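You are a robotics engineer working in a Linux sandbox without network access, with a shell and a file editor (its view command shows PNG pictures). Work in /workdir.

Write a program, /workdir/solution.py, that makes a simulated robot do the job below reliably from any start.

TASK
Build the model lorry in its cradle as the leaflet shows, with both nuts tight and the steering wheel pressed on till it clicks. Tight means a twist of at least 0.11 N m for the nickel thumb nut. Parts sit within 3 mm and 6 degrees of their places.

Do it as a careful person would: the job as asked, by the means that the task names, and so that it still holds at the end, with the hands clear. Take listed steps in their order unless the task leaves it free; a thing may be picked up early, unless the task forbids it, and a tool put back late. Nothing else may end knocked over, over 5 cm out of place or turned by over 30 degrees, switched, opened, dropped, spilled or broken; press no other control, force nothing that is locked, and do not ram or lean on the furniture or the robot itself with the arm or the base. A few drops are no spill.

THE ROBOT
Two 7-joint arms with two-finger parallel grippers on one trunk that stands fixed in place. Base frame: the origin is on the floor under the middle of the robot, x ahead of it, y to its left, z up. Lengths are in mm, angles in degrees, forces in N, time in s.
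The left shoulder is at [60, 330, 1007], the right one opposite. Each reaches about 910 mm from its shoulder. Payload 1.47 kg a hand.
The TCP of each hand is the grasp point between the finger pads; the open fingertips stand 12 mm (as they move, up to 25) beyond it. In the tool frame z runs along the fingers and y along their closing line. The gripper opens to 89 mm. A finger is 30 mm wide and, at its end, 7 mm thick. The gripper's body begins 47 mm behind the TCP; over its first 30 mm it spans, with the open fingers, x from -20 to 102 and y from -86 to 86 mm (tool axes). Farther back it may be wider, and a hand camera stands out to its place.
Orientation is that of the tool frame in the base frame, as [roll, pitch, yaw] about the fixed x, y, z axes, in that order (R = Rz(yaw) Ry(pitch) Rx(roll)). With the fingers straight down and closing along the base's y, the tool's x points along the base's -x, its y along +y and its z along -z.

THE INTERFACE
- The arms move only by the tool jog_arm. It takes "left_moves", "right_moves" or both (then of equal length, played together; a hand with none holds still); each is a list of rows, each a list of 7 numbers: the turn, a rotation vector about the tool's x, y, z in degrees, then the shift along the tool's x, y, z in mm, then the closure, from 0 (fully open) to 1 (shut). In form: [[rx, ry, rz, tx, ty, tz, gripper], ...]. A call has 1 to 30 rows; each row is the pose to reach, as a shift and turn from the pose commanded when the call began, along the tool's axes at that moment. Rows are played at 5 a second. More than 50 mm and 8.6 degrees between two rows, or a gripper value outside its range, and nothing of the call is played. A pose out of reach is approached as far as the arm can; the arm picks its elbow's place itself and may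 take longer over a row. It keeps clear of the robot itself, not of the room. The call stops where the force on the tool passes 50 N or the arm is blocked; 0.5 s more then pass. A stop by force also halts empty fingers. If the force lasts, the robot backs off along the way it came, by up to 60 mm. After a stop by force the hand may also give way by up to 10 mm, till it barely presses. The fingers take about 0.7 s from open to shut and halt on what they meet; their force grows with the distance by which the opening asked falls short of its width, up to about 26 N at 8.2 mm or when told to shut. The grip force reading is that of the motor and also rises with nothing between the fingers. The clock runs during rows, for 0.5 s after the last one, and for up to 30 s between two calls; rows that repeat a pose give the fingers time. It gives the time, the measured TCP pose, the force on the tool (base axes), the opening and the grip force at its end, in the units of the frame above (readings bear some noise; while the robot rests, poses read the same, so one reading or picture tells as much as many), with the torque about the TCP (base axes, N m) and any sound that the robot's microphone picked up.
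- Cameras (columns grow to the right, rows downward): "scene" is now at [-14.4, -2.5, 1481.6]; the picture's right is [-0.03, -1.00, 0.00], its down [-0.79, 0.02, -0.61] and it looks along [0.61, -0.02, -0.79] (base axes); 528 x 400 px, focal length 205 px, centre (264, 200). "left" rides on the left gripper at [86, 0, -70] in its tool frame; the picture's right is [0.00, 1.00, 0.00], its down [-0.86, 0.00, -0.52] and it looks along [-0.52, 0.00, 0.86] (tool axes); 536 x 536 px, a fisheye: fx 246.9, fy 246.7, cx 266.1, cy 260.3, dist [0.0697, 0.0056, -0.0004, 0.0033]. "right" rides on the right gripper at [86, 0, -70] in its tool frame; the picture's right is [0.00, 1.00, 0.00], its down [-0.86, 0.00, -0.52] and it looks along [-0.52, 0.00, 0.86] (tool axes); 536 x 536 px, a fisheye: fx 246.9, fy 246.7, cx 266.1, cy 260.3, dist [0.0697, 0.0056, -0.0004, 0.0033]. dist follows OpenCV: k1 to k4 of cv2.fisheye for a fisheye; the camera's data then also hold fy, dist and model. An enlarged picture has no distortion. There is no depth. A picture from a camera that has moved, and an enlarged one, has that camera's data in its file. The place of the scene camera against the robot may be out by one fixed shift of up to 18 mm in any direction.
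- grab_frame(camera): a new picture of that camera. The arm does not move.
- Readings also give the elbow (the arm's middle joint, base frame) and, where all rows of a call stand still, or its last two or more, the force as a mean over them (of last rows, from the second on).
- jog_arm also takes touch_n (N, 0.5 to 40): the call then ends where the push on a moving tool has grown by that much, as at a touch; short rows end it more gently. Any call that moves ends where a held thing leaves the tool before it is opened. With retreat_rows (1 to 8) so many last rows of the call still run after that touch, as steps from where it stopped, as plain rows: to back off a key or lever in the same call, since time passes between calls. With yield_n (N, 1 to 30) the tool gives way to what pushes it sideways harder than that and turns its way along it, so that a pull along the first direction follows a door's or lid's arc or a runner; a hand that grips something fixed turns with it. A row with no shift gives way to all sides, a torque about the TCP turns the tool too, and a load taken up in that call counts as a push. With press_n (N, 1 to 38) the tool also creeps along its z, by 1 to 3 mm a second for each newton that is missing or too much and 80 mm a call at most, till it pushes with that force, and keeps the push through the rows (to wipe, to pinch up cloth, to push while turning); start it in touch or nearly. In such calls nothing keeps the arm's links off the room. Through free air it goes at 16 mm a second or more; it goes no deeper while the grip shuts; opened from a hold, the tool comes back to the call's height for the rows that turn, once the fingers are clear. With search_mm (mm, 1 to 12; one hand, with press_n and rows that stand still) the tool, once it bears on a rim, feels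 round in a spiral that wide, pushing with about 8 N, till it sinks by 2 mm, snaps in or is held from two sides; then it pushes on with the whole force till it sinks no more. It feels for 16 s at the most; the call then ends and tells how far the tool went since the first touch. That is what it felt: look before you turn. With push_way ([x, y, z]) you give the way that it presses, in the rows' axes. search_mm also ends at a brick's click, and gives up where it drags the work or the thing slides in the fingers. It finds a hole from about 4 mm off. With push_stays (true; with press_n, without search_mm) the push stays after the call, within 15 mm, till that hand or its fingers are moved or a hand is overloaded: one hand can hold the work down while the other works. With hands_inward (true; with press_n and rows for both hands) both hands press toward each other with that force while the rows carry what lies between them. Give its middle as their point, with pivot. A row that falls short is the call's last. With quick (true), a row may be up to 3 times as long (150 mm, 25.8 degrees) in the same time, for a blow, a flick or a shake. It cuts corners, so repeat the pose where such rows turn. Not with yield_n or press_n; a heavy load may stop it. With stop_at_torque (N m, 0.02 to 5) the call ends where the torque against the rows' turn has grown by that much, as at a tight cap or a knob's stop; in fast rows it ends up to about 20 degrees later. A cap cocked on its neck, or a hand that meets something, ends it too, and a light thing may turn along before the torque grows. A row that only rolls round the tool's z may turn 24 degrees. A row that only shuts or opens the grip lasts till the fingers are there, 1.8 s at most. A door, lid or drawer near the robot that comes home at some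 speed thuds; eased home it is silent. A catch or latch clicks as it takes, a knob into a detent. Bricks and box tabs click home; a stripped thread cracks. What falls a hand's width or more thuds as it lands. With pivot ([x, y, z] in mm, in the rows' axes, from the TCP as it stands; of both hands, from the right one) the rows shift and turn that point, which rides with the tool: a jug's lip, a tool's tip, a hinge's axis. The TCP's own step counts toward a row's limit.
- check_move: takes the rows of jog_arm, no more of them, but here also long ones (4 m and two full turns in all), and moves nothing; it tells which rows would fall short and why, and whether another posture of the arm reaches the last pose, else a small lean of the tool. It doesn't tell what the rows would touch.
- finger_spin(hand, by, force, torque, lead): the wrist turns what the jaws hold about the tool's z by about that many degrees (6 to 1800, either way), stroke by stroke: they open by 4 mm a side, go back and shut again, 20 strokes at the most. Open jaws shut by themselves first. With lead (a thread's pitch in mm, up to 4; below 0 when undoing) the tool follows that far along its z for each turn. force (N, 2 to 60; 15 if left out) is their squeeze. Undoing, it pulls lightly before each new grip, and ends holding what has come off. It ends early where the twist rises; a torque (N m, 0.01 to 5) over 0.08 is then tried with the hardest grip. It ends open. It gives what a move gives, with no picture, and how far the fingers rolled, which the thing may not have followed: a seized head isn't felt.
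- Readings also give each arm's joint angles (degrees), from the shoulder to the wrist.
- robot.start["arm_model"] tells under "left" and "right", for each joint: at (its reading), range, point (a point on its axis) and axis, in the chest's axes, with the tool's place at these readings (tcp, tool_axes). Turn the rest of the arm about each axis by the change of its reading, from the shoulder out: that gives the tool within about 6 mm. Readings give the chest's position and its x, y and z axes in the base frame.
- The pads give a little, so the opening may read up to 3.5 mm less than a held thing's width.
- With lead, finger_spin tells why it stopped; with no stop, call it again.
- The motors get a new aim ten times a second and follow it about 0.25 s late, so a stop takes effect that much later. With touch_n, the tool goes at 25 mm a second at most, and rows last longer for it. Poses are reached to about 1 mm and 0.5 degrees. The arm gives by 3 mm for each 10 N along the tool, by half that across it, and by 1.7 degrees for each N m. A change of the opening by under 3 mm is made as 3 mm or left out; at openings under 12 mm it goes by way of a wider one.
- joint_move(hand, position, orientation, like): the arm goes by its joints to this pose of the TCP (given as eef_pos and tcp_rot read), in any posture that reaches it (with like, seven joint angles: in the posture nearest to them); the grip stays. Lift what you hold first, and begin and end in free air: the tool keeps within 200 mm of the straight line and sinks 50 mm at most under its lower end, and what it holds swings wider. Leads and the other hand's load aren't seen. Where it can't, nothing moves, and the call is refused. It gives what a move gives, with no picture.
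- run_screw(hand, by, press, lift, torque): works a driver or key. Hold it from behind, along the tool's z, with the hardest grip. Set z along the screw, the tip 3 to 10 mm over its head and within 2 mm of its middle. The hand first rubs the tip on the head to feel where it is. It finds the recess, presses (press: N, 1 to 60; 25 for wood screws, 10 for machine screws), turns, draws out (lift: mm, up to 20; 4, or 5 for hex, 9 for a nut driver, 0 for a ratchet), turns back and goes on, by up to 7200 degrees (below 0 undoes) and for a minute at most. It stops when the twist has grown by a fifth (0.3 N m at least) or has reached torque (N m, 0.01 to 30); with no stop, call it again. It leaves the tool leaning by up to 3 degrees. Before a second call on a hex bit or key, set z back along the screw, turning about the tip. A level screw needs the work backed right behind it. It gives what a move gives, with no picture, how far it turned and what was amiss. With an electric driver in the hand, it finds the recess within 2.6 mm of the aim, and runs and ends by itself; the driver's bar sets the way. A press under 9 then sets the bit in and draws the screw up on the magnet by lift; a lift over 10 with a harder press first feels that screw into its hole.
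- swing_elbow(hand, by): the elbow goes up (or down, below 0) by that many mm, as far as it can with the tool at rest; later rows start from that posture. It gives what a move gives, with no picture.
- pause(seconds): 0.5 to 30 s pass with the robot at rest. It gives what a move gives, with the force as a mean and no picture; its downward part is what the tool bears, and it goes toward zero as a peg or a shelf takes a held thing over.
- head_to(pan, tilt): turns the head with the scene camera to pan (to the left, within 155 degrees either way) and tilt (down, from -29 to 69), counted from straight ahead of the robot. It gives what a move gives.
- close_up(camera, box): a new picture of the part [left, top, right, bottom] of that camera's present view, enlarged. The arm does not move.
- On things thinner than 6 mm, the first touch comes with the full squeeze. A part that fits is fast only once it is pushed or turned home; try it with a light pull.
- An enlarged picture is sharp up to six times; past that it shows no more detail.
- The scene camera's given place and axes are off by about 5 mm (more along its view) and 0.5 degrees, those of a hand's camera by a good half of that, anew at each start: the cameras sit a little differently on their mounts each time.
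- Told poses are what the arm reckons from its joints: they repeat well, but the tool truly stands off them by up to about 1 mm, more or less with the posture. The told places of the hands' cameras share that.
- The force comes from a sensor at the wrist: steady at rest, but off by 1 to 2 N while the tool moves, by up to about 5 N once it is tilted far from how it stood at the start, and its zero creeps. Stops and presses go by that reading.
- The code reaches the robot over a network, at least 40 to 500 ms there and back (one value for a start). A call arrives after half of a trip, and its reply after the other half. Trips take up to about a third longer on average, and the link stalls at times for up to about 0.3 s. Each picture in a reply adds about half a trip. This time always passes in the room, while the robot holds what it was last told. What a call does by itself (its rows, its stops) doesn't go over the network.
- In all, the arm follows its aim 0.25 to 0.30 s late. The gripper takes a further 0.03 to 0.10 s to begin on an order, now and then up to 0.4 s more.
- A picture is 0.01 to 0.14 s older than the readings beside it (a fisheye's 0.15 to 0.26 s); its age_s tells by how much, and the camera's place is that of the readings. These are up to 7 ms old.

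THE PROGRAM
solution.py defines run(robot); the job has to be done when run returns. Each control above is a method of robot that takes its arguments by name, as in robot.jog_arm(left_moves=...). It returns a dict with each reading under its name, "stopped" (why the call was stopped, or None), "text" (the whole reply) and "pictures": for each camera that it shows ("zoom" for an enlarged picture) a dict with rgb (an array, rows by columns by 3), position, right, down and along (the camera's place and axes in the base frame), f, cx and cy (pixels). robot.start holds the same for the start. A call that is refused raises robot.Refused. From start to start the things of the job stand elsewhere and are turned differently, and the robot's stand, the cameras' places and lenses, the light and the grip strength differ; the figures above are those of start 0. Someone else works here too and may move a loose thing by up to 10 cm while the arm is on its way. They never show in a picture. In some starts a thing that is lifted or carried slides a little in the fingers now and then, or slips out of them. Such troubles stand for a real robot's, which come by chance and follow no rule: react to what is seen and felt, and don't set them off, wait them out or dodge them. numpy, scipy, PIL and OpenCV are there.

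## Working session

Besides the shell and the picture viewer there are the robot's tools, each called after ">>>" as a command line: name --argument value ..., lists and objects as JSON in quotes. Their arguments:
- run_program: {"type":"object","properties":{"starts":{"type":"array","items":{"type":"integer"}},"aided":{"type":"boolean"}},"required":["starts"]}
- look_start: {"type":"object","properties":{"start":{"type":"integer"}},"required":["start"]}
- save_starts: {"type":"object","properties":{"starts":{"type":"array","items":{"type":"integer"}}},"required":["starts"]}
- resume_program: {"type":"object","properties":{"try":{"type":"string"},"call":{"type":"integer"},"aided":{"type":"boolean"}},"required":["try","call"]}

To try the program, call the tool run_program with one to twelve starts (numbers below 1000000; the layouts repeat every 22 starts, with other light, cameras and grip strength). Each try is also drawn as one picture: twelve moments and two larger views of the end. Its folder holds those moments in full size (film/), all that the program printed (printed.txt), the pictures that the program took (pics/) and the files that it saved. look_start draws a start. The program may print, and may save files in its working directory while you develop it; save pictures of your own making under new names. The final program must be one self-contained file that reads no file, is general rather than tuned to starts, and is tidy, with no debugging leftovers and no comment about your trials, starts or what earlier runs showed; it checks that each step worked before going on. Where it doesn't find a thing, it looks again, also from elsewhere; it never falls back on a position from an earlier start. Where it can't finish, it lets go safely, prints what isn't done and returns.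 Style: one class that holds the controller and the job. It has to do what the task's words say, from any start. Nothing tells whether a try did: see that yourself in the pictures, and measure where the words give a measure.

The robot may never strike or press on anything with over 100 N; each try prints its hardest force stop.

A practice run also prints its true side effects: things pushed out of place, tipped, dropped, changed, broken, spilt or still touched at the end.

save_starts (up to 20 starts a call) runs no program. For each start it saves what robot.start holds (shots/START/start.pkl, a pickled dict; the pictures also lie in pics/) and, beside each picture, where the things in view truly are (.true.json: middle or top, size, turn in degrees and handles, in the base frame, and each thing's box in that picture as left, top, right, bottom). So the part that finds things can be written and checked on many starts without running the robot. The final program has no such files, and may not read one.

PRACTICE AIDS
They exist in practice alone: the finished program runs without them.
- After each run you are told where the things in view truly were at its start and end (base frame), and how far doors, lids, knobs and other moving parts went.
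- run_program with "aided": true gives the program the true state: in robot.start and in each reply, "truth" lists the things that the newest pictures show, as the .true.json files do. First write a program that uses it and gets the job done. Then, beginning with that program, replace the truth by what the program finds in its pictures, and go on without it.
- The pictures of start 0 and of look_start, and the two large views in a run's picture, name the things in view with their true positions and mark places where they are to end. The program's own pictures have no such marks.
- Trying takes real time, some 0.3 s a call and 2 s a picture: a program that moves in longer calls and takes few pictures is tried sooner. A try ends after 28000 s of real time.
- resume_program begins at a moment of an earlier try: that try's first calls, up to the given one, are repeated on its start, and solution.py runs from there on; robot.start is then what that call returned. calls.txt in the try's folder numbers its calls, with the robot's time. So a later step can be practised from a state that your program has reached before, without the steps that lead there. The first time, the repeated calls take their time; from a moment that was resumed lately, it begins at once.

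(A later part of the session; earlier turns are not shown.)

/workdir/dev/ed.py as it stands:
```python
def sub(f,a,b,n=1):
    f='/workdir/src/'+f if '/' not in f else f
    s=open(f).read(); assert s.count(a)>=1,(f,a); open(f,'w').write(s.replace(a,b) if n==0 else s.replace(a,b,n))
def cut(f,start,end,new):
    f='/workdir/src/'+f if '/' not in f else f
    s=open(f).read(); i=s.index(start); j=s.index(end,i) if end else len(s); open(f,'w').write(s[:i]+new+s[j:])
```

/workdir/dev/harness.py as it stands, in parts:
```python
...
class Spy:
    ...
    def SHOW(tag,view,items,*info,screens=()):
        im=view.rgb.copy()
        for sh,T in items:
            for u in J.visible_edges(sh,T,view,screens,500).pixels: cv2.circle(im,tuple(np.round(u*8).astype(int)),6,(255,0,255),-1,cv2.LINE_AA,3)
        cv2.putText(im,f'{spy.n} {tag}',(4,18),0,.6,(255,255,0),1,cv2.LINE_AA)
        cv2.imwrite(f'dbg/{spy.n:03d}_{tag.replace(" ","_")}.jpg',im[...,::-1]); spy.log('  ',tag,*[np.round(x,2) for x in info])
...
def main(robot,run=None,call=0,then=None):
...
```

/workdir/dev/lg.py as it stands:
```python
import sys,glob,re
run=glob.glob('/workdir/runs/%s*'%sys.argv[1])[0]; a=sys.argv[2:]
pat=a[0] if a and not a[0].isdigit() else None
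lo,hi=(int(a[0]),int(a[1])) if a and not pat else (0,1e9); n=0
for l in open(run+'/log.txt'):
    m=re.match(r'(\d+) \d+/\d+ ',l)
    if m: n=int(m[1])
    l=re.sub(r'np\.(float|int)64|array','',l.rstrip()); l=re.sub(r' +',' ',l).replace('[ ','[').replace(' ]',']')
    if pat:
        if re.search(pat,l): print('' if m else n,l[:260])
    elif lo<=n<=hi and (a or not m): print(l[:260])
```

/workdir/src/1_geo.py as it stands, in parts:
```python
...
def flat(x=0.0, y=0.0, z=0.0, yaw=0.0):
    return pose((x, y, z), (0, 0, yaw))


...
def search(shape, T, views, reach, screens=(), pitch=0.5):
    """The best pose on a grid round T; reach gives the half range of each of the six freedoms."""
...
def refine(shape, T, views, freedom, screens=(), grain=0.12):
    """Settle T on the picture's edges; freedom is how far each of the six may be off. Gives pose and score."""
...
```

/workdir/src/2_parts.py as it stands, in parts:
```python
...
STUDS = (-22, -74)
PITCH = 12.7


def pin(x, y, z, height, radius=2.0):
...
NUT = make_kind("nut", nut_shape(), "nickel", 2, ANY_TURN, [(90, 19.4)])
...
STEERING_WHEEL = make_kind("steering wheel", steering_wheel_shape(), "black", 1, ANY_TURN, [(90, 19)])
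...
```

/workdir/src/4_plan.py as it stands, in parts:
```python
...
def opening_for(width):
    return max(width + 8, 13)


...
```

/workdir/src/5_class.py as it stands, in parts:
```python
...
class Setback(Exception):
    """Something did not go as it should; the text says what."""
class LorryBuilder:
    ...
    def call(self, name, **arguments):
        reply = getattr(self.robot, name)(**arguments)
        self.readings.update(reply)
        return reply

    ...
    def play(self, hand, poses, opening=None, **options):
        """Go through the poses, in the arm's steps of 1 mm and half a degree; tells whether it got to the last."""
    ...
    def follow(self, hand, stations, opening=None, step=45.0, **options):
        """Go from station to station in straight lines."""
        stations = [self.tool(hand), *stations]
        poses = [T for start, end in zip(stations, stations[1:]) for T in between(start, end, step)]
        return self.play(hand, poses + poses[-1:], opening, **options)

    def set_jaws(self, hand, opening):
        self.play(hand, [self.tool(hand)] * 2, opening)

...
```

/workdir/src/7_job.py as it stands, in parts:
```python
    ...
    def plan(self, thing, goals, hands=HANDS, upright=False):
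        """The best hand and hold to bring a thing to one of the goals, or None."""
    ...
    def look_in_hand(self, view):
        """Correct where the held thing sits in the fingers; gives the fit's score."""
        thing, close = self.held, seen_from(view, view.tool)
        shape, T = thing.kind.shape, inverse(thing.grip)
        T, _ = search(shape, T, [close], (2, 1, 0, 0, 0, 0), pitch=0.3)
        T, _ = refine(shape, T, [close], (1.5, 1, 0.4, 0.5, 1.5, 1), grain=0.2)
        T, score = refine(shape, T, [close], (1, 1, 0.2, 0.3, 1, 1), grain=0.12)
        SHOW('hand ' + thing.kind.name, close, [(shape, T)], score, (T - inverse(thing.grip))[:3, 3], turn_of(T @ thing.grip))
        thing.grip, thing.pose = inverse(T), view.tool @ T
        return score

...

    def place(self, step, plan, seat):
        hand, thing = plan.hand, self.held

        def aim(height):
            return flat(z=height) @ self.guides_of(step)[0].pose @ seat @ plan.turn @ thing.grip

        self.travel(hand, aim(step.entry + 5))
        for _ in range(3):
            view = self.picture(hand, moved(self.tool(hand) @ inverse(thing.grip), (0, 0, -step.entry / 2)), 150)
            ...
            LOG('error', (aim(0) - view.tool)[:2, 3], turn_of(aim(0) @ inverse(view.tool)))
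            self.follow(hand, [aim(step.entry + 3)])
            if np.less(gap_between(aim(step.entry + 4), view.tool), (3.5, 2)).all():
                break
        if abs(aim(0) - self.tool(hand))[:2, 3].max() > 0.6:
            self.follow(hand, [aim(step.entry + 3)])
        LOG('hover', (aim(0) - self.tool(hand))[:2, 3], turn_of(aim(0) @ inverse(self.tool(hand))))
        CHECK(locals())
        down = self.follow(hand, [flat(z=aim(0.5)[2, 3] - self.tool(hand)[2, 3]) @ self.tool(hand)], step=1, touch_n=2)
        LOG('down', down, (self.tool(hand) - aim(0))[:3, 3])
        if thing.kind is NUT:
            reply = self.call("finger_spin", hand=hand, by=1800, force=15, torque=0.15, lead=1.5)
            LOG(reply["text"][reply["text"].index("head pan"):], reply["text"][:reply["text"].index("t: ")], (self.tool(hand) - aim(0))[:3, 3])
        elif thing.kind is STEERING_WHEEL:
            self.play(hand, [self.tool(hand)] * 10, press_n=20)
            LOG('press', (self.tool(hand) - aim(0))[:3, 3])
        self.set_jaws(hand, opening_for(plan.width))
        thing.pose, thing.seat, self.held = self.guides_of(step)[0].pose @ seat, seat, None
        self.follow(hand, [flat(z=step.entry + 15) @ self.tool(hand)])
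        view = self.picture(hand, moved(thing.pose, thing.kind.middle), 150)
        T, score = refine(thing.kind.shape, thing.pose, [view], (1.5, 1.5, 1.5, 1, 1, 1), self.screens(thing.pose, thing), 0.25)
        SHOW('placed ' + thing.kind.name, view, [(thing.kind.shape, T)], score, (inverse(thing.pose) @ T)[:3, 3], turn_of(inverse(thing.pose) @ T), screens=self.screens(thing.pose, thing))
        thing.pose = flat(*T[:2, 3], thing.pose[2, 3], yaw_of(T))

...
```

>>> resume_program --try "014_start15" --call 160

```text
start 15: the program ran to its end; ended at 377 s after 45 calls; force stops 0; side effects: none; picture: runs/016_start15/film.png
truly, at the start (base frame, mm): wheel set middle [360.0, 145.0, 759.0], turned -16.0 degrees; wheel set middle [291.0, 273.0, 759.0], turned 95.0 degrees; wheel set middle [370.0, -102.0, 759.0], turned 22.0 degrees; lorry chassis middle [280.0, 3.0, 767.0], turned -83.0 degrees; brass radiator middle [528.0, 190.0, 757.0], turned -17.0 degrees; teal bonnet middle [456.0, 267.0, 755.0], turned 176.0 degrees; red seat middle [531.0, 251.0, 753.0], turned 162.0 degrees; cream cab middle [479.0, 171.0, 769.0], turned -174.0 degrees; teal cab roof middle [544.0, -72.0, 747.0], turned 5.0 degrees; load bed middle [318.0, -227.0, 753.0], turned 15.0 degrees; side board middle [416.0, -225.0, 758.0], turned -88.0 degrees; side board middle [452.0, -224.0, 758.0], turned -88.0 degrees; end board middle [488.0, -222.0, 758.0], turned -88.0 degrees; end board middle [524.0, -221.0, 758.0], turned -88.0 degrees; steering wheel middle [566.0, 96.0, 744.0], turned -61.0 degrees; nickel thumb nut middle [614.0, -277.0, 745.0], turned 58.0 degrees
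truly, at the end (base frame, mm): wheel set middle [432.0, 64.0, 769.0], turned -90.0 degrees; wheel set middle [433.0, -30.0, 769.0], turned 90.0 degrees; wheel set middle [433.0, -73.0, 769.0], turned 90.0 degrees; lorry chassis middle [432.0, -4.0, 789.0], turned -89.0 degrees; brass radiator middle [528.0, 190.0, 757.0], turned -17.0 degrees; teal bonnet middle [456.0, 267.0, 755.0], turned 176.0 degrees; red seat middle [531.0, 251.0, 753.0], turned 162.0 degrees; cream cab middle [479.0, 171.0, 769.0], turned -174.0 degrees; teal cab roof middle [544.0, -72.0, 747.0], turned 5.0 degrees; load bed middle [433.0, -52.0, 798.0], turned 91.0 degrees; side board middle [416.0, -225.0, 758.0], turned -88.0 degrees; side board middle [452.0, -224.0, 758.0], turned -88.0 degrees; end board middle [488.0, -222.0, 758.0], turned -88.0 degrees; end board middle [524.0, -221.0, 758.0], turned -88.0 degrees; steering wheel middle [566.0, 96.0, 744.0], turned -61.0 degrees; nickel thumb nut middle [434.0, -78.0, 800.0], turned 75.0 degrees
```

```bash
cd /workdir; python3 dev/lg.py 016 'step|roll|Err|File|heard'; tail -2 runs/016*/log.txt | cut -c1-100
```

```text
168 step [0.43 0.21 5.24] [-2.52, -0.82, 2.95]
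169 roll 165 [0.63 0.01 4.84] tq [0.02, 0.01, 0.03] F [-1.6, -1.0, 4.4] 19.6 [-67.3 0.3 -0.1] None
170 roll -228 [0.43 1.21 3.24] tq [-0.02, -0.08, 0.02] F [-0.3, 0.1, 0.1] 24.8 [-170.8 0.4 0.4] None
171 roll 224 [0.33 0.31 2.64] tq [-0.03, -0.03, 0.02] F [-0.3, 0.0, 0.2] 20.1 [-62.8 0.2 -0.3] None
172 roll -226 [0.53 0.31 2.74] tq [-0.03, -0.03, 0.01] F [-0.1, 0.2, -0.1] 24.8 [-169.7 0.4 0.5] None
173 roll 226 [0.43 0.31 2.54] tq [0.03, -0.08, 0.02] F [-0.4, -0.4, 0.2] 20.1 [-63. 0.2 -0.3] None
174 roll -226 [1.13 0.41 2.14] tq [0.03, -0.04, 0.02] F [-0.1, -0.1, 0.2] 24.5 [-169.8 0.2 0.5] None
175 roll 224 [0.53 0.81 1.74] tq [0.02, 0.0, 0.01] F [-3.0, 0.4, 0.6] 19.6 [-62.5 0. -0.4] None
176 roll -224 [0.83 0.01 1.94] tq [0.04, -0.04, 0.01] F [-0.3, -0.3, 0.5] 24.8 [-170.4 0.1 0.1] None
177 roll 224 [0.43 0.41 1.54] tq [0.01, 0.01, 0.02] F [0.0, -0.1, -0.2] 19.6 [-62.5 0.3 -0.2] None
178 roll -224 [0.53 -0.09 0.94] tq [0.03, -0.03, 0.01] F [-0.1, -0.3, 0.4] 24.8 [-169.8 0.1 0.4] None
179 roll 225 [0.33 0.71 0.44] tq [0.05, 0.0, -0.02] F [-0.3, -0.1, 0.4] 20.1 [-62.2 0.1 -0.2] None
180 roll -226 [1.03 0.71 0.94] tq [-0.03, -0.07, 0.01] F [-0.4, 0.2, 0.1] 24.5 [-169. -0. 0.2] None
181 roll 226 [0.43 0.61 0.14] tq [0.0, -0.01, -0.01] F [-1.4, -0.1, 0.3] 20.1 [-62.1 0.1 -0.4] None
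182 roll -225 [0.63 1.11 0.64] tq [0.03, -0.04, 0.0] F [-0.2, -0.1, -0.5] 24.8 [-169.1 -0. 0.6] None
183 roll 226 [0.53 0.61 -0.76] tq [0.02, -0.03, 0.03] F [0.1, -0.2, 0.2] 20.1 [-61.8 0.3 -0.4] None
184 roll -226 [0.43 0.21 -0.26] tq [0.07, -0.02, 0.02] F [-0.1, -0.5, -0.1] 24.5 [-168.4 0.1 0.1] None
185 roll 176 [0.63 0.61 -0.76] tq [0.01, 0.02, -0.04] F [0.1, -0.7, 0.6] 19.6 [-2.9 -0.3 -0.3] stopped in row 11 (right hand): the torque grew by the amount asked; the command
186 roll 1 [0.53 0.41 -0.86] tq [0.01, 0.02, 0.05] F [-0.1, -0.4, 0.0] 19.6 [-4.5 -0.3 -0.3] None
187 roll 2 [0.33 0.51 -0.86] tq [0.07, -0.02, 0.06] F [-0.5, -0.6, -0.1] 19.6 [-6.4 -0.3 -0.3] None
188 roll 2 [0.03 0.51 -0.86] tq [0.06, -0.04, 0.06] F [-0.8, -0.3, 0.4] 19.6 [-8.6 -0.3 -0.3] None
189 roll 2 [0.43 0.51 -0.86] tq [0.02, 0.05, 0.1] F [-2.1, 0.1, 0.7] 19.6 [-10.6 -0.5 -0.3] None
190 roll 2 [0.73 0.31 -0.86] tq [-0.01, 0.0, 0.08] F [-1.2, 0.0, 0.0] 19.6 [-12.6 -0.2 -0.3] None
191 roll 2 [0.53 0.51 -0.86] tq [0.02, -0.01, 0.08] F [-0.9, -0.1, 0.3] 19.6 [-14.4 -0.1 -0.3] None
192 roll 2 [0.53 0.51 -0.86] tq [-0.04, -0.04, 0.09] F [-0.5, 0.0, 0.1] 19.6 [-16.5 -0.1 -0.3] None
193 roll 2 [0.43 0.51 -0.86] tq [-0.04, 0.02, 0.12] F [0.1, 0.1, 0.3] 19.6 [-18.5 -0.1 -0.3] None
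194 roll 1 [0.33 0.51 -0.86] tq [0.02, -0.04, 0.14] F [-0.4, -0.1, 0.3] 19.6 [-20.3 -0.1 -0.3] None
195 roll 2 [0.23 0.51 -0.86] tq [0.01, -0.05, 0.15] F [-0.5, 0.0, 0.1] 19.6 [-22.5 -0.1 -0.3] None
196 roll 2 [0.13 0.51 -0.86] tq [0.03, -0.02, 0.14] F [-0.2, -0.2, 0.2] 19.6 [-24.4 -0.1 -0.3] None
197 roll 2 [0.33 0.41 -0.86] tq [-0.01, -0.02, 0.16] F [-2.5, -0.3, 1.0] 19.6 [-26.3 -0.2 -0.3] None
198 roll 2 [0.53 0.31 -0.86] tq [0.03, -0.05, 0.17] F [-0.8, -0.4, 0.4] 19.6 [-28.5 -0.3 -0.3] None
199 roll 2 [0.53 0.31 -0.86] tq [0.04, -0.01, 0.15] F [-0.2, -0.6, 0.4] 19.6 [-30.3 -0.3 -0.3] None
200 roll 2 [0.43 0.21 -0.86] tq [0.01, -0.01, 0.23] F [-0.2, -0.6, 0.1] 20.1 [-32.5 -0.3 -0.3] None
201 roll -1 [0.93 0.11 -0.86] tq [0.01, -0.07, -0.05] F [0.5, 0.0, 0.1] 19.6 [-30.7 -0.2 -0.3] None
202 roll -2 [0.93 0.21 -0.86] tq [0.03, -0.03, -0.06] F [0.1, -0.1, -0.1] 19.6 [-28.9 -0.2 -0.2] None
203 roll -2 [0.93 0.21 -0.86] tq [0.04, -0.02, -0.07] F [0.1, -0.2, -0.1] 19.6 [-27. -0.2 -0.2] None
204 roll -2 [0.93 0.21 -0.86] tq [0.01, -0.01, -0.08] F [0.0, -0.1, 0.2] 19.6 [-24.9 -0.1 -0.2] None
205 roll 0 [1.03 0.21 -0.86] tq [-0.01, 0.01, 0.02] F [0.1, 0.1, 0.2] 24.8 [-24.9 -0.1 -0.2] None
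205 54/377 jog_a r 2  [434.3, -77.8, 821.3] [179.8, 0.1, -24.9] w 24.8 F [0.1, 0.1, 0.2] [-30, 23, 6
roll 0 [ 1.03  0.21 -0.86] tq [-0.01, 0.01, 0.02] F [0.1, 0.1, 0.2] 24.8 [-24.9  -0.1  -0.2] None
```

```bash
cd /workdir
python3 - <<'E'
import sys; sys.path.insert(0,'dev')
from ed import *
cut('7_job.py','        T, _ = search(shape, T, [close], (2, 1','        SHOW(\'hand','''        T, _ = search(shape, T, [close], (2, 0, 0, 0, 0, 0), pitch=0.3)
        T, _ = refine(shape, T, [close], (1.5, 0.3, 0.4, 0.05, 1.5, 0.05), grain=0.2)
        T, score = refine(shape, T, [close], (1, 0.3, 0.2, 0.05, 1, 0.05), grain=0.12)
''')
cut('7_job.py','        down = self.follow(hand, [flat(z=aim(0.5)','        self.set_jaws(hand, opening_for(plan.width))','''        left = self.lower(hand, aim(0.3)[2, 3], 2.5 if thing.kind is NUT else 4)
        LOG('down', round(left, 1), (self.tool(hand) - aim(0))[:3, 3])
        if thing.kind is NUT:
            self.screw_down(hand, aim(0)[2, 3])
        elif thing.kind is STEERING_WHEEL:
            self.play(hand, [self.tool(hand)] * 10, press_n=20)
            LOG('press', (self.tool(hand) - aim(0))[:3, 3])
''')
sub('7_job.py','''    def place(self, step, plan, seat):''','''    def push(self, hand):
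        """The steady upward force on a hand at rest."""
        return self.readings[hand + "_mean force"][2]

    def lower(self, hand, height, force):
        """Go straight down to a height, easing past light catches; gives the way left when the push passes the force."""
        rest = self.push(hand)
        for turn in range(24):
            tool = self.tool(hand)
            if tool[2, 3] < height + 0.6 or turn % 4 != 1 and self.push(hand) - rest > force:
                break
            if turn % 4 == 0:
                self.follow(hand, [flat(z=height - tool[2, 3]) @ tool], step=1, touch_n=2)
            else:
                self.play(hand, [flat(z=-1) @ tool] * 3)
                LOG('step', round(self.tool(hand)[2, 3] - height, 1), self.readings[hand + "_mean force"])
        return self.tool(hand)[2, 3] - height

    def roll(self, hand, angle, opening, step=22.0, sink=0.0, **options):
        """Set the jaws, then turn the hand about its own axis; tells whether it went all the way."""
        shares = np.linspace(0, 1, int(abs(angle) / step) + 2)
        self.opening[hand] = opening
        rows = [[0, 0, float(angle * share), 0, 0, float(sink * share), 1 - opening / FULL_OPENING] for share in shares]
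        return not self.call("jog_arm", **{hand + "_moves": rows}, **options)["stopped"]

    def screw_down(self, hand, height):
        """Run the held nut down its stud stroke by stroke, and tighten it."""
        def wrist():
            return self.readings[hand + "_joint angles"][6] * (1 if hand == "right" else -1)

        def twist():
            return self.readings[hand + "_ft_torque"][2]

        for _ in range(18):
            sink = min((140 - wrist()) / 360 * THREAD, self.tool(hand)[2, 3] - height)
            seated = not self.roll(hand, max(140 - wrist(), 30), 0, sink=sink, stop_at_torque=0.06)
            self.roll(hand, -140 - wrist(), 25)
            if seated:
                slack = twist()
                self.roll(hand, 84, 0, step=3, stop_at_torque=0.16)
                LOG('twist', twist() - slack)
                if twist() - slack > 0.14:
                    return
        raise Setback("a nut did not come tight")

    def place(self, step, plan, seat):''')
sub('2_parts.py','PITCH = 12.7\n','PITCH = 12.7\nTHREAD = 0.8\n')
E
cat > solution.py <<'E'
import sys; sys.path.insert(0,'/workdir/dev')
import harness
def run(robot): harness.main(robot)
E
```

```text
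(no output)
```

>>> run_program --starts '[7,9,8,12]'

```text
start 7: the program ran to its end; ended at 551 s after 234 calls; force stops 0; side effects: none; picture: runs/017_start7/film.png
truly, at the start (base frame, mm): wheel set middle [353.0, 255.0, 759.0], turned 128.0 degrees; wheel set middle [306.0, 188.0, 759.0], turned -129.0 degrees; wheel set middle [491.0, 334.0, 759.0], turned -63.0 degrees; lorry chassis middle [518.0, 41.0, 767.0], turned -46.0 degrees; brass radiator middle [495.0, 127.0, 757.0], turned -135.0 degrees; teal bonnet middle [455.0, 189.0, 755.0], turned -41.0 degrees; red seat middle [395.0, 165.0, 753.0], turned -96.0 degrees; cream cab middle [623.0, 307.0, 769.0], turned -172.0 degrees; teal cab roof middle [769.0, 189.0, 747.0], turned -52.0 degrees; load bed middle [698.0, -134.0, 753.0], turned -8.0 degrees; side board middle [789.0, -1.0, 758.0], turned -44.0 degrees; side board middle [814.0, 25.0, 758.0], turned -44.0 degrees; end board middle [839.0, 51.0, 758.0], turned -44.0 degrees; end board middle [863.0, 77.0, 758.0], turned -44.0 degrees; steering wheel middle [528.0, 222.0, 744.0], turned -168.0 degrees; nickel thumb nut middle [529.0, -57.0, 745.0], turned 92.0 degrees
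truly, at the end (base frame, mm): wheel set middle [580.0, 172.0, 769.0], turned 135.0 degrees; wheel set middle [646.0, 105.0, 769.0], turned -45.0 degrees; wheel set middle [677.0, 75.0, 769.0], turned -45.0 degrees; lorry chassis middle [627.0, 123.0, 789.0], turned -45.0 degrees; brass radiator middle [495.0, 127.0, 757.0], turned -135.0 degrees; teal bonnet middle [455.0, 189.0, 755.0], turned -41.0 degrees; red seat middle [395.0, 165.0, 753.0], turned -96.0 degrees; cream cab middle [623.0, 307.0, 769.0], turned -172.0 degrees; teal cab roof middle [769.0, 189.0, 747.0], turned -52.0 degrees; load bed middle [661.0, 89.0, 798.0], turned -44.0 degrees; side board middle [789.0, -1.0, 758.0], turned -44.0 degrees; side board middle [814.0, 25.0, 758.0], turned -44.0 degrees; end board middle [839.0, 51.0, 758.0], turned -44.0 degrees; end board middle [863.0, 77.0, 758.0], turned -44.0 degrees; steering wheel middle [528.0, 222.0, 744.0], turned -168.0 degrees; nickel thumb nut middle [529.0, -57.0, 745.0], turned 92.0 degrees
EXC Setback('a nut did not come tight')

start 9: the program ran to its end; ended at 275 s after 150 calls; force stops 0; side effects: none; picture: runs/017_start9/film.png
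truly, at the start (base frame, mm): wheel set middle [329.0, -51.0, 759.0], turned -93.0 degrees; wheel set middle [264.0, -189.0, 759.0], turned 4.0 degrees; wheel set middle [529.0, -299.0, 759.0], turned -94.0 degrees; lorry chassis middle [307.0, -411.0, 767.0], turned 45.0 degrees; brass radiator middle [306.0, -251.0, 757.0], turned 96.0 degrees; teal bonnet middle [373.0, -152.0, 755.0], turned -87.0 degrees; red seat middle [508.0, -174.0, 753.0], turned 113.0 degrees; cream cab middle [584.0, -104.0, 769.0], turned 130.0 degrees; teal cab roof middle [517.0, -378.0, 747.0], turned 174.0 degrees; load bed middle [287.0, -608.0, 753.0], turned 53.0 degrees; side board middle [415.0, -573.0, 758.0], turned -90.0 degrees; side board middle [451.0, -573.0, 758.0], turned -90.0 degrees; end board middle [487.0, -573.0, 758.0], turned -90.0 degrees; end board middle [523.0, -573.0, 758.0], turned -90.0 degrees; steering wheel middle [548.0, -482.0, 744.0], turned -124.0 degrees; nickel thumb nut middle [573.0, -676.0, 745.0], turned 71.0 degrees
truly, at the end (base frame, mm): wheel set middle [433.0, -380.0, 769.0], turned -90.0 degrees; wheel set middle [433.0, -286.0, 769.0], turned 90.0 degrees; wheel set middle [433.0, -423.0, 769.0], turned -90.0 degrees; lorry chassis middle [433.0, -354.0, 789.0], turned -90.0 degrees; brass radiator middle [306.0, -251.0, 757.0], turned 96.0 degrees; teal bonnet middle [373.0, -152.0, 755.0], turned -87.0 degrees; red seat middle [508.0, -174.0, 753.0], turned 113.0 degrees; cream cab middle [584.0, -104.0, 769.0], turned 130.0 degrees; teal cab roof middle [517.0, -378.0, 747.0], turned 174.0 degrees; load bed middle [433.0, -402.0, 798.0], turned 90.0 degrees; side board middle [415.0, -573.0, 758.0], turned -90.0 degrees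; side board middle [451.0, -573.0, 758.0], turned -90.0 degrees; end board middle [487.0, -573.0, 758.0], turned -90.0 degrees; end board middle [523.0, -573.0, 758.0], turned -90.0 degrees; steering wheel middle [548.0, -482.0, 744.0], turned -124.0 degrees; nickel thumb nut middle [573.0, -676.0, 745.0], turned 71.0 degrees
EXC Setback('no hold suits the nut')

start 8: the program ran to its end; ended at 183 s after 93 calls; force stops 0; side effects: none; picture: runs/017_start8/film.png
truly, at the start (base frame, mm): wheel set middle [326.0, 271.0, 759.0], turned -119.0 degrees; wheel set middle [771.0, 276.0, 759.0], turned 124.0 degrees; wheel set middle [601.0, 199.0, 759.0], turned 95.0 degrees; lorry chassis middle [330.0, -21.0, 767.0], turned -102.0 degrees; brass radiator middle [373.0, 144.0, 757.0], turned 4.0 degrees; teal bonnet middle [469.0, 209.0, 755.0], turned 16.0 degrees; red seat middle [602.0, 109.0, 753.0], turned -87.0 degrees; cream cab middle [620.0, -10.0, 769.0], turned 71.0 degrees; teal cab roof middle [479.0, 290.0, 747.0], turned 162.0 degrees; load bed middle [354.0, -246.0, 753.0], turned -164.0 degrees; side board middle [482.0, -187.0, 758.0], turned -91.0 degrees; side board middle [518.0, -188.0, 758.0], turned -91.0 degrees; end board middle [554.0, -189.0, 758.0], turned -91.0 degrees; end board middle [590.0, -190.0, 758.0], turned -91.0 degrees; steering wheel middle [312.0, 177.0, 744.0], turned 77.0 degrees; nickel thumb nut middle [482.0, -95.0, 745.0], turned 57.0 degrees
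truly, at the end (base frame, mm): wheel set middle [326.0, 271.0, 759.0], turned -119.0 degrees; wheel set middle [483.0, 112.0, 769.0], turned 90.0 degrees; wheel set middle [655.0, 271.0, 759.0], turned -18.0 degrees; lorry chassis middle [330.0, -21.0, 767.0], turned -102.0 degrees; brass radiator middle [373.0, 144.0, 757.0], turned 4.0 degrees; teal bonnet middle [469.0, 209.0, 755.0], turned 16.0 degrees; red seat middle [602.0, 109.0, 753.0], turned -87.0 degrees; cream cab middle [620.0, -10.0, 769.0], turned 71.0 degrees; teal cab roof middle [479.0, 290.0, 747.0], turned 162.0 degrees; load bed middle [354.0, -246.0, 753.0], turned -164.0 degrees; side board middle [482.0, -187.0, 758.0], turned -91.0 degrees; side board middle [518.0, -188.0, 758.0], turned -91.0 degrees; end board middle [554.0, -189.0, 758.0], turned -91.0 degrees; end board middle [590.0, -190.0, 758.0], turned -91.0 degrees; steering wheel middle [312.0, 177.0, 744.0], turned 77.0 degrees; nickel thumb nut middle [482.0, -95.0, 745.0], turned 57.0 degrees
EXC Setback('the wheel set is not where it was')

start 12: the program ran to its end; ended at 503 s after 210 calls; force stops 0; side effects: none; picture: runs/017_start12/film.png
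truly, at the start (base frame, mm): wheel set middle [360.0, 33.0, 759.0], turned -158.0 degrees; wheel set middle [495.0, 72.0, 759.0], turned -42.0 degrees; wheel set middle [433.0, 89.0, 759.0], turned -130.0 degrees; lorry chassis middle [486.0, -80.0, 767.0], turned -45.0 degrees; brass radiator middle [584.0, -79.0, 757.0], turned -67.0 degrees; teal bonnet middle [726.0, 56.0, 755.0], turned 63.0 degrees; red seat middle [606.0, 179.0, 753.0], turned 33.0 degrees; cream cab middle [578.0, 333.0, 769.0], turned 102.0 degrees; teal cab roof middle [542.0, 218.0, 747.0], turned -131.0 degrees; load bed middle [734.0, -256.0, 753.0], turned -71.0 degrees; side board middle [782.0, -149.0, 758.0], turned -47.0 degrees; side board middle [808.0, -124.0, 758.0], turned -47.0 degrees; end board middle [835.0, -99.0, 758.0], turned -47.0 degrees; end board middle [861.0, -75.0, 758.0], turned -47.0 degrees; steering wheel middle [676.0, 140.0, 744.0], turned -20.0 degrees; nickel thumb nut middle [641.0, -133.0, 745.0], turned 142.0 degrees
truly, at the end (base frame, mm): wheel set middle [580.0, 30.0, 769.0], turned 135.0 degrees; wheel set middle [647.0, -36.0, 769.0], turned 135.0 degrees; wheel set middle [677.0, -66.0, 769.0], turned -45.0 degrees; lorry chassis middle [628.0, -18.0, 789.0], turned -44.0 degrees; brass radiator middle [584.0, -79.0, 757.0], turned -67.0 degrees; teal bonnet middle [726.0, 56.0, 755.0], turned 63.0 degrees; red seat middle [606.0, 179.0, 753.0], turned 33.0 degrees; cream cab middle [578.0, 333.0, 769.0], turned 102.0 degrees; teal cab roof middle [542.0, 218.0, 747.0], turned -131.0 degrees; load bed middle [663.0, -51.0, 798.0], turned -44.0 degrees; side board middle [782.0, -149.0, 758.0], turned -47.0 degrees; side board middle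 [808.0, -124.0, 758.0], turned -47.0 degrees; end board middle [835.0, -99.0, 758.0], turned -47.0 degrees; end board middle [861.0, -75.0, 758.0], turned -47.0 degrees; steering wheel middle [676.0, 140.0, 744.0], turned -20.0 degrees; nickel thumb nut middle [644.0, -33.0, 800.0], turned 144.0 degrees
EXC Setback('a nut did not come tight')
```

```bash
cd /workdir; for s in 7 9 8 12; do echo == $s; python3 dev/lg.py 017_start$s '^down|placed|press |twist|Error|Setb|heard' | cut -c1-120; done
```

```text
== 7
81 down -0.2 [-0.66 0.12 0.11]
83  placed wheel set 0.67 [-1.2 0.11 -1.97] [-0.75 -0.17 0.07]
96 down 0.0 [-0.71 -0.43 0.31]
98  placed wheel set 0.67 [0.12 0.29 -2.04] [-0.91 0.03 -0.16]
114 down 0.0 [-0.32 -0.25 0.31]
116  placed wheel set 0.65 [0.44 0.22 -2.07] [-0.91 0.08 -0.07]
140 down 1.1 [0.67 0.17 1.37]
142  placed chassis 0.78 [-1.05 -0.06 2.25] [0.56 2.77 -0.62]
179 down 7.1 [0.06 -0.6 7.41]
181  placed load bed 0.46 [-0.84 -0.11 4.69] [0.3 -1.1 -0.01]
196 down 13.5 [-0.04 -0.54 13.85]
201 twist 0.01
204 twist -0.01
234  raise Setback("a nut did not come tight")
234 job.Setback: a nut did not come tight
== 9
80 down 0.6 [-0.57 0.86 0.88]
82  placed wheel set 0.74 [-0.06 0.42 -2.15] [-0.69 -0.02 0.07]
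97 down 0.2 [-0.04 0.6 0.52]
99  placed wheel set 0.74 [0.8 0.3 -1.67] [-0.67 0.12 -0.19]
115 down 0.4 [-0.59 0.4 0.74]
117  placed wheel set 0.76 [0.68 -0.23 -1.85] [-0.79 0.11 -0.01]
132 down -0.7 [0.57 0.39 -0.41]
134  placed chassis 0.87 [0.61 -0.5 -0.65] [0.09 0.32 0.22]
147 down 0.3 [-0.17 0.03 0.57]
149  placed load bed 0.77 [-0.37 0.6 0.21] [-0.04 -0.01 -0.1]
149  raise Setback("no hold suits the " + thing.kind.name)
149 job.Setback: no hold suits the nut
== 8
87 down 0.3 [0.51 -0.01 0.56]
89  placed wheel set 0.74 [0.31 -0.18 -2.08] [-0.74 0.06 0.22]
92  raise Setback("the %s is not where it was" % thing.kind.name)
92 job.Setback: the wheel set is not where it was
== 12
85 down -1.6 [0.46 0.45 -1.32]
87  placed wheel set 0.71 [0.72 -0.49 -2.38] [0.83 0.11 -0.34]
104 down -0.9 [0.51 -0.91 -0.6]
106  placed wheel set 0.67 [-1.36 0.04 -1.95] [-0.99 -0.2 -0.24]
123 down -0.6 [0.02 -0.67 -0.28]
125  placed wheel set 0.68 [-0.5 0.33 -1.75] [-0.93 -0.07 0.62]
138 down -0.0 [-0.02 -0.32 0.26]
140  placed chassis 0.86 [-0.56 0.07 -0.66] [0.14 -0.21 0.21]
153 down -0.3 [-0.33 -0.13 -0.02]
155  placed load bed 0.78 [-0.64 0.57 -0.27] [0.07 -0.15 -0.04]
171 down 9.7 [0.78 -0.3 9.99]
182 twist 0.0
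199 twist -0.01
208 twist 0.02
210  raise Setback("a nut did not come tight")
210 job.Setback: a nut did not come tight
```

```bash
cd /workdir; python3 dev/lg.py 017_start8 88 95 | cut -c1-200; echo; python3 dev/lg.py 017_start7 117 180 | grep -v "jog_a l 3 " | cut -c1-150
```

```text
88 96/177 jog_a l 2 [482.5, 111.3, 788.0] [-180.0, 0.2, 0.2] w 12.8 F [-0.1, -0.2, 0.0] [60, 21, -33, 126, 19, 37, 14]
89 96/178 jog_a l 2 [481.8, 110.5, 810.0] [-180.0, 0.1, 0.1] w 12.8 F [0.2, -0.1, -0.4] [62, 18, -34, 126, 16, 40, 16]
 placed wheel set 0.74 [0.31 -0.18 -2.08] [-0.74 0.06 0.22]
plan wheel set ('left', 'c1.9 w4', 'tip', ([-0. , 0. , 12.24]), ([90., -0., 0.]), 'goal 0 room 12.2')
91 99/181 jog_a l 2 [482.2, 110.8, 827.5] [-180.0, 0.2, 0.2] w 12.8 F [0.2, -0.3, -0.2] [62, 16, -36, 126, 14, 42, 18]
92 100/183 jog_a l 7 [600.6, 197.8, 827.3] [-179.9, 0.3, 4.9] w 50.0 F [0.1, 0.0, -0.2] [44, 31, -34, 105, 21, 51, 4]
 refit wheel set [0.03] [-3.24 -0.2 0.] -5.51
Traceback (most recent call last):
 File "/workdir/dev/harness.py", line 64, in main
 try: then(J,b,types.SimpleNamespace(**extra)) if then else b.run()
 ~~~~~^^
 File "job.py", line 1297, in run
 self.fit_one(step)
 ~~~~~~~~~~~~^^^^^^
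 File "job.py", line 1288, in fit_one
 plan = self.pick(thing, goals, step.kind is NUT)
 File "job.py", line 1184, in pick
 raise Setback("the %s is not where it was" % thing.kind.name)
job.Setback: the wheel set is not where it was


118 137/267 jog_a l 2 [677.4, 77.4, 827.0] [-179.7, -0.7, 44.9] w 12.8 F [0.3, 0.0, 0.3] [37, 50, -24, 70, 19, 64, 58]
119 138/271 jog_a l 16 [507.9, 52.4, 826.4] [-180.0, 0.4, -46.8] w 68.0 F [-0.1, -0.3, -0.1] [38, 21, -7, 114, 3, 45, -17]
 refit chassis [0.68 0.55] [-0.33 0.81 -1.19] 0.06
plan chassis ('left', 'c3.3 w44', 'tip', ([16., -0., 15.]), ([180., -0., 0.]), 'goal 0 room 20.0')
122 140/277 jog_a l 2 {'touch_n': 3} [507.9, 52.1, 784.8] [179.9, 0.4, -46.3] w 58.0 F [-0.4, -0.3, 0.3] [40, 26, -8, 115, 6, 40, -18]
123 141/278 jog_a l 4 {'touch_n': 3} [508.1, 53.1, 779.2] [-179.7, 0.1, -46.3] w 58.0 F [-0.3, -0.4, -0.2] [40, 27, -8, 115, 6, 38, -18]
124 141/280 jog_a l 2 [508.1, 53.1, 779.3] [-179.8, 0.0, -46.3] w 44.0 F [-0.8, -0.4, 2.2] [40, 27, -8, 115, 6, 38, -18]
grasp [0.42 0.31 0.93] [-0.2 0. 0.03] 44.0
126 143/284 jog_a l 8 [616.5, 136.7, 816.8] [-179.5, -0.2, -45.3] w 44.0 F [0.3, -0.2, -1.7] [28, 33, -10, 98, 7, 49, -30]
 hand chassis 0.72 [0.31 -0.19 -0.11] [-0.01 0.32 0.04]
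 lorry 0.51 [0.17 -0.2 0.26] [-0.01 -0. -0.]
error [0.13 0.33] [0.03 0.74 0.25]
128 145/286 jog_a l 2 [616.7, 136.6, 816.4] [-179.8, 0.1, -45.3] w 44.0 F [0.0, -0.2, -1.8] [28, 33, -10, 98, 7, 50, -30]
hover [-0.07 0.43] [0.03 0.29 0.21]
129 146/289 jog_a l 15 {'touch_n': 2} [616.7, 136.2, 808.9] [-179.9, 0.2, -45.3] w 44.0 F [0.1, -0.3, -1.6] [28, 34, -10, 98, 7, 49, -30] stopped in r
step 5.9 [-0.18, -0.41, 0.03]
step 5.5 [-0.52, -0.01, 1.52]
step 4.5 [-1.13, 0.81, 2.6]
133 149/295 jog_a l 6 {'touch_n': 2} [617.0, 137.1, 803.7] [180.0, -0.4, -45.4] w 44.0 F [0.2, -0.1, 0.8] [27, 34, -10, 98, 7, 48, -31] stopped in row
step 1.1 [-0.34, -0.19, 0.51]
step 1.1 [-1.05, 0.02, 2.38]
step 1.1 [-1.63, 0.26, 4.37]
step 1.1 [-0.78, -0.01, 2.01]
step 1.1 [-1.56, 0.24, 4.16]
step 1.1 [-2.36, 0.55, 5.68]
down 1.1 [0.67 0.17 1.37]
141 155/308 jog_a l 2 [617.2, 137.2, 803.7] [180.0, -0.4, -45.5] w 51.5 F [-0.1, -0.3, 0.2] [27, 34, -9, 98, 7, 48, -31]
142 155/310 jog_a l 2 [617.4, 137.2, 826.0] [180.0, -0.5, -45.5] w 51.5 F [-0.4, -0.1, 0.2] [27, 32, -10, 98, 7, 50, -31]
 placed chassis 0.78 [-1.05 -0.06 2.25] [0.56 2.77 -0.62]
plan load bed ('left', 'c9.3 w58', 'tip', ([-6.98, 0. , 7.62]), ([180., 20., 0.]), 'goal 0 room 20.0')
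144 157/312 jog_a l 2 [617.3, 137.2, 841.4] [180.0, -0.4, -45.5] w 51.5 F [0.0, 0.1, 0.5] [27, 31, -10, 97, 6, 52, -30]
145 158/315 jog_a l 10 [697.7, -133.4, 843.2] [-179.8, -20.4, -8.2] w 81.5 F [0.2, -0.1, -0.3] [45, 68, -17, 38, 6, 57, 30]
 refit load bed [0.71] [0.56 -0.53 -0.34] -0.14
plan load bed ('left', 'c9.7 w58', 'tip', ([-4.76, -0. , 7.88]), ([180., 20., 0.]), 'goal 0 room 20.0')
149 161/323 jog_a l 4 {'touch_n': 3} [696.5, -132.8, 768.8] [-179.9, -19.9, -8.6] w 71.5 F [0.2, -0.3, -0.1] [44, 74, -16, 40, 6, 50, 30]
150 161/324 jog_a l 2 [696.5, -132.8, 768.9] [-179.9, -19.9, -8.6] w 58.0 F [-0.2, 0.1, -0.1] [44, 74, -16, 40, 6, 50, 30]
grasp [0.08 0.81 0.19] [-0.06 0.1 -0.12] 58.0
152 164/329 jog_a l 11 [660.5, 93.0, 838.1] [179.9, -19.6, -45.6] w 58.0 F [-1.6, 1.4, -0.9] [20, 32, 0, 102, 17, 30, -39]
 hand load bed 0.67 [-0.44 -0.27 0.33] [0. 0.14 -0.02]
 lorry 0.0 [0. 0. 0.] [0. 0. 0.]
error [-0.36 -1.1] [-0.11 -0.31 -0.07]
154 165/331 jog_a l 2 [661.8, 92.8, 836.3] [180.0, -19.6, -45.7] w 58.0 F [-1.7, 3.1, 0.1] [20, 32, 0, 102, 17, 30, -39]
155 166/332 jog_a l 2 [659.6, 91.8, 836.8] [180.0, -19.6, -45.6] w 58.0 F [-0.8, 3.1, 0.9] [20, 32, 0, 102, 17, 30, -39]
hover [0.54 0.1] [-0.18 -0.18 -0.15]
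156 167/335 jog_a l 23 {'touch_n': 2} [659.1, 91.9, 829.0] [179.9, -19.6, -45.7] w 58.0 F [-0.4, 1.4, -2.0] [20, 32, 0, 102, 17, 29, -40] stopped in r
step 14.5 [-1.15, 2.27, -1.23]
step 14.1 [-1.48, 2.6, -0.32]
step 13.0 [-2.01, 3.04, 0.14]
160 170/341 jog_a l 15 {'touch_n': 2} [659.2, 90.9, 827.0] [179.8, -19.7, -45.7] w 58.0 F [-0.7, 0.9, -2.5] [20, 32, 0, 102, 18, 28, -40] stopped in r
step 12.2 [-1.49, 1.97, -1.05]
step 12.1 [-2.3, 2.35, 0.17]
step 11.9 [-1.5, 2.34, 0.9]
164 173/347 jog_a l 13 {'touch_n': 2} [659.8, 91.4, 826.0] [179.8, -19.7, -45.7] w 58.0 F [-0.6, 0.9, -1.6] [20, 33, 0, 102, 18, 28, -40] stopped in r
step 11.4 [-1.56, 2.37, -0.94]
step 11.3 [-2.17, 2.73, 0.28]
step 11.1 [-1.16, 2.64, 0.89]
168 176/353 jog_a l 13 {'touch_n': 2} [659.8, 91.2, 825.6] [179.9, -19.7, -45.7] w 58.0 F [-0.7, 0.9, -1.1] [20, 33, 1, 102, 17, 28, -40] stopped in r
step 10.6 [-1.14, 1.94, -0.33]
step 10.5 [-1.86, 2.32, 0.95]
step 10.1 [-2.44, 2.58, 2.09]
172 179/359 jog_a l 12 {'touch_n': 2} [660.0, 91.5, 822.8] [179.8, -19.7, -45.7] w 58.0 F [-1.3, 2.3, -0.4] [20, 33, 1, 102, 18, 28, -40] stopped in r
step 8.0 [-2.1, 3.54, 1.06]
step 8.0 [-2.1, 3.56, 1.19]
step 7.9 [-2.96, 3.99, 2.54]
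176 183/366 jog_a l 9 {'touch_n': 2} [660.4, 91.4, 822.1] [179.8, -19.7, -45.7] w 58.0 F [-0.7, 2.4, -0.6] [20, 33, 1, 102, 17, 28, -40] stopped in ro
step 7.4 [0.66, 2.52, -0.47]
step 7.3 [-0.81, 3.1, 0.96]
step 7.1 [-1.64, 3.5, 2.33]
down 7.1 [0.06 -0.6 7.41]
180 187/372 jog_a l 2 [660.1, 91.4, 822.1] [179.8, -19.8, -45.7] w 65.5 F [0.3, -0.2, -0.2] [20, 33, 1, 102, 18, 28, -40]
```

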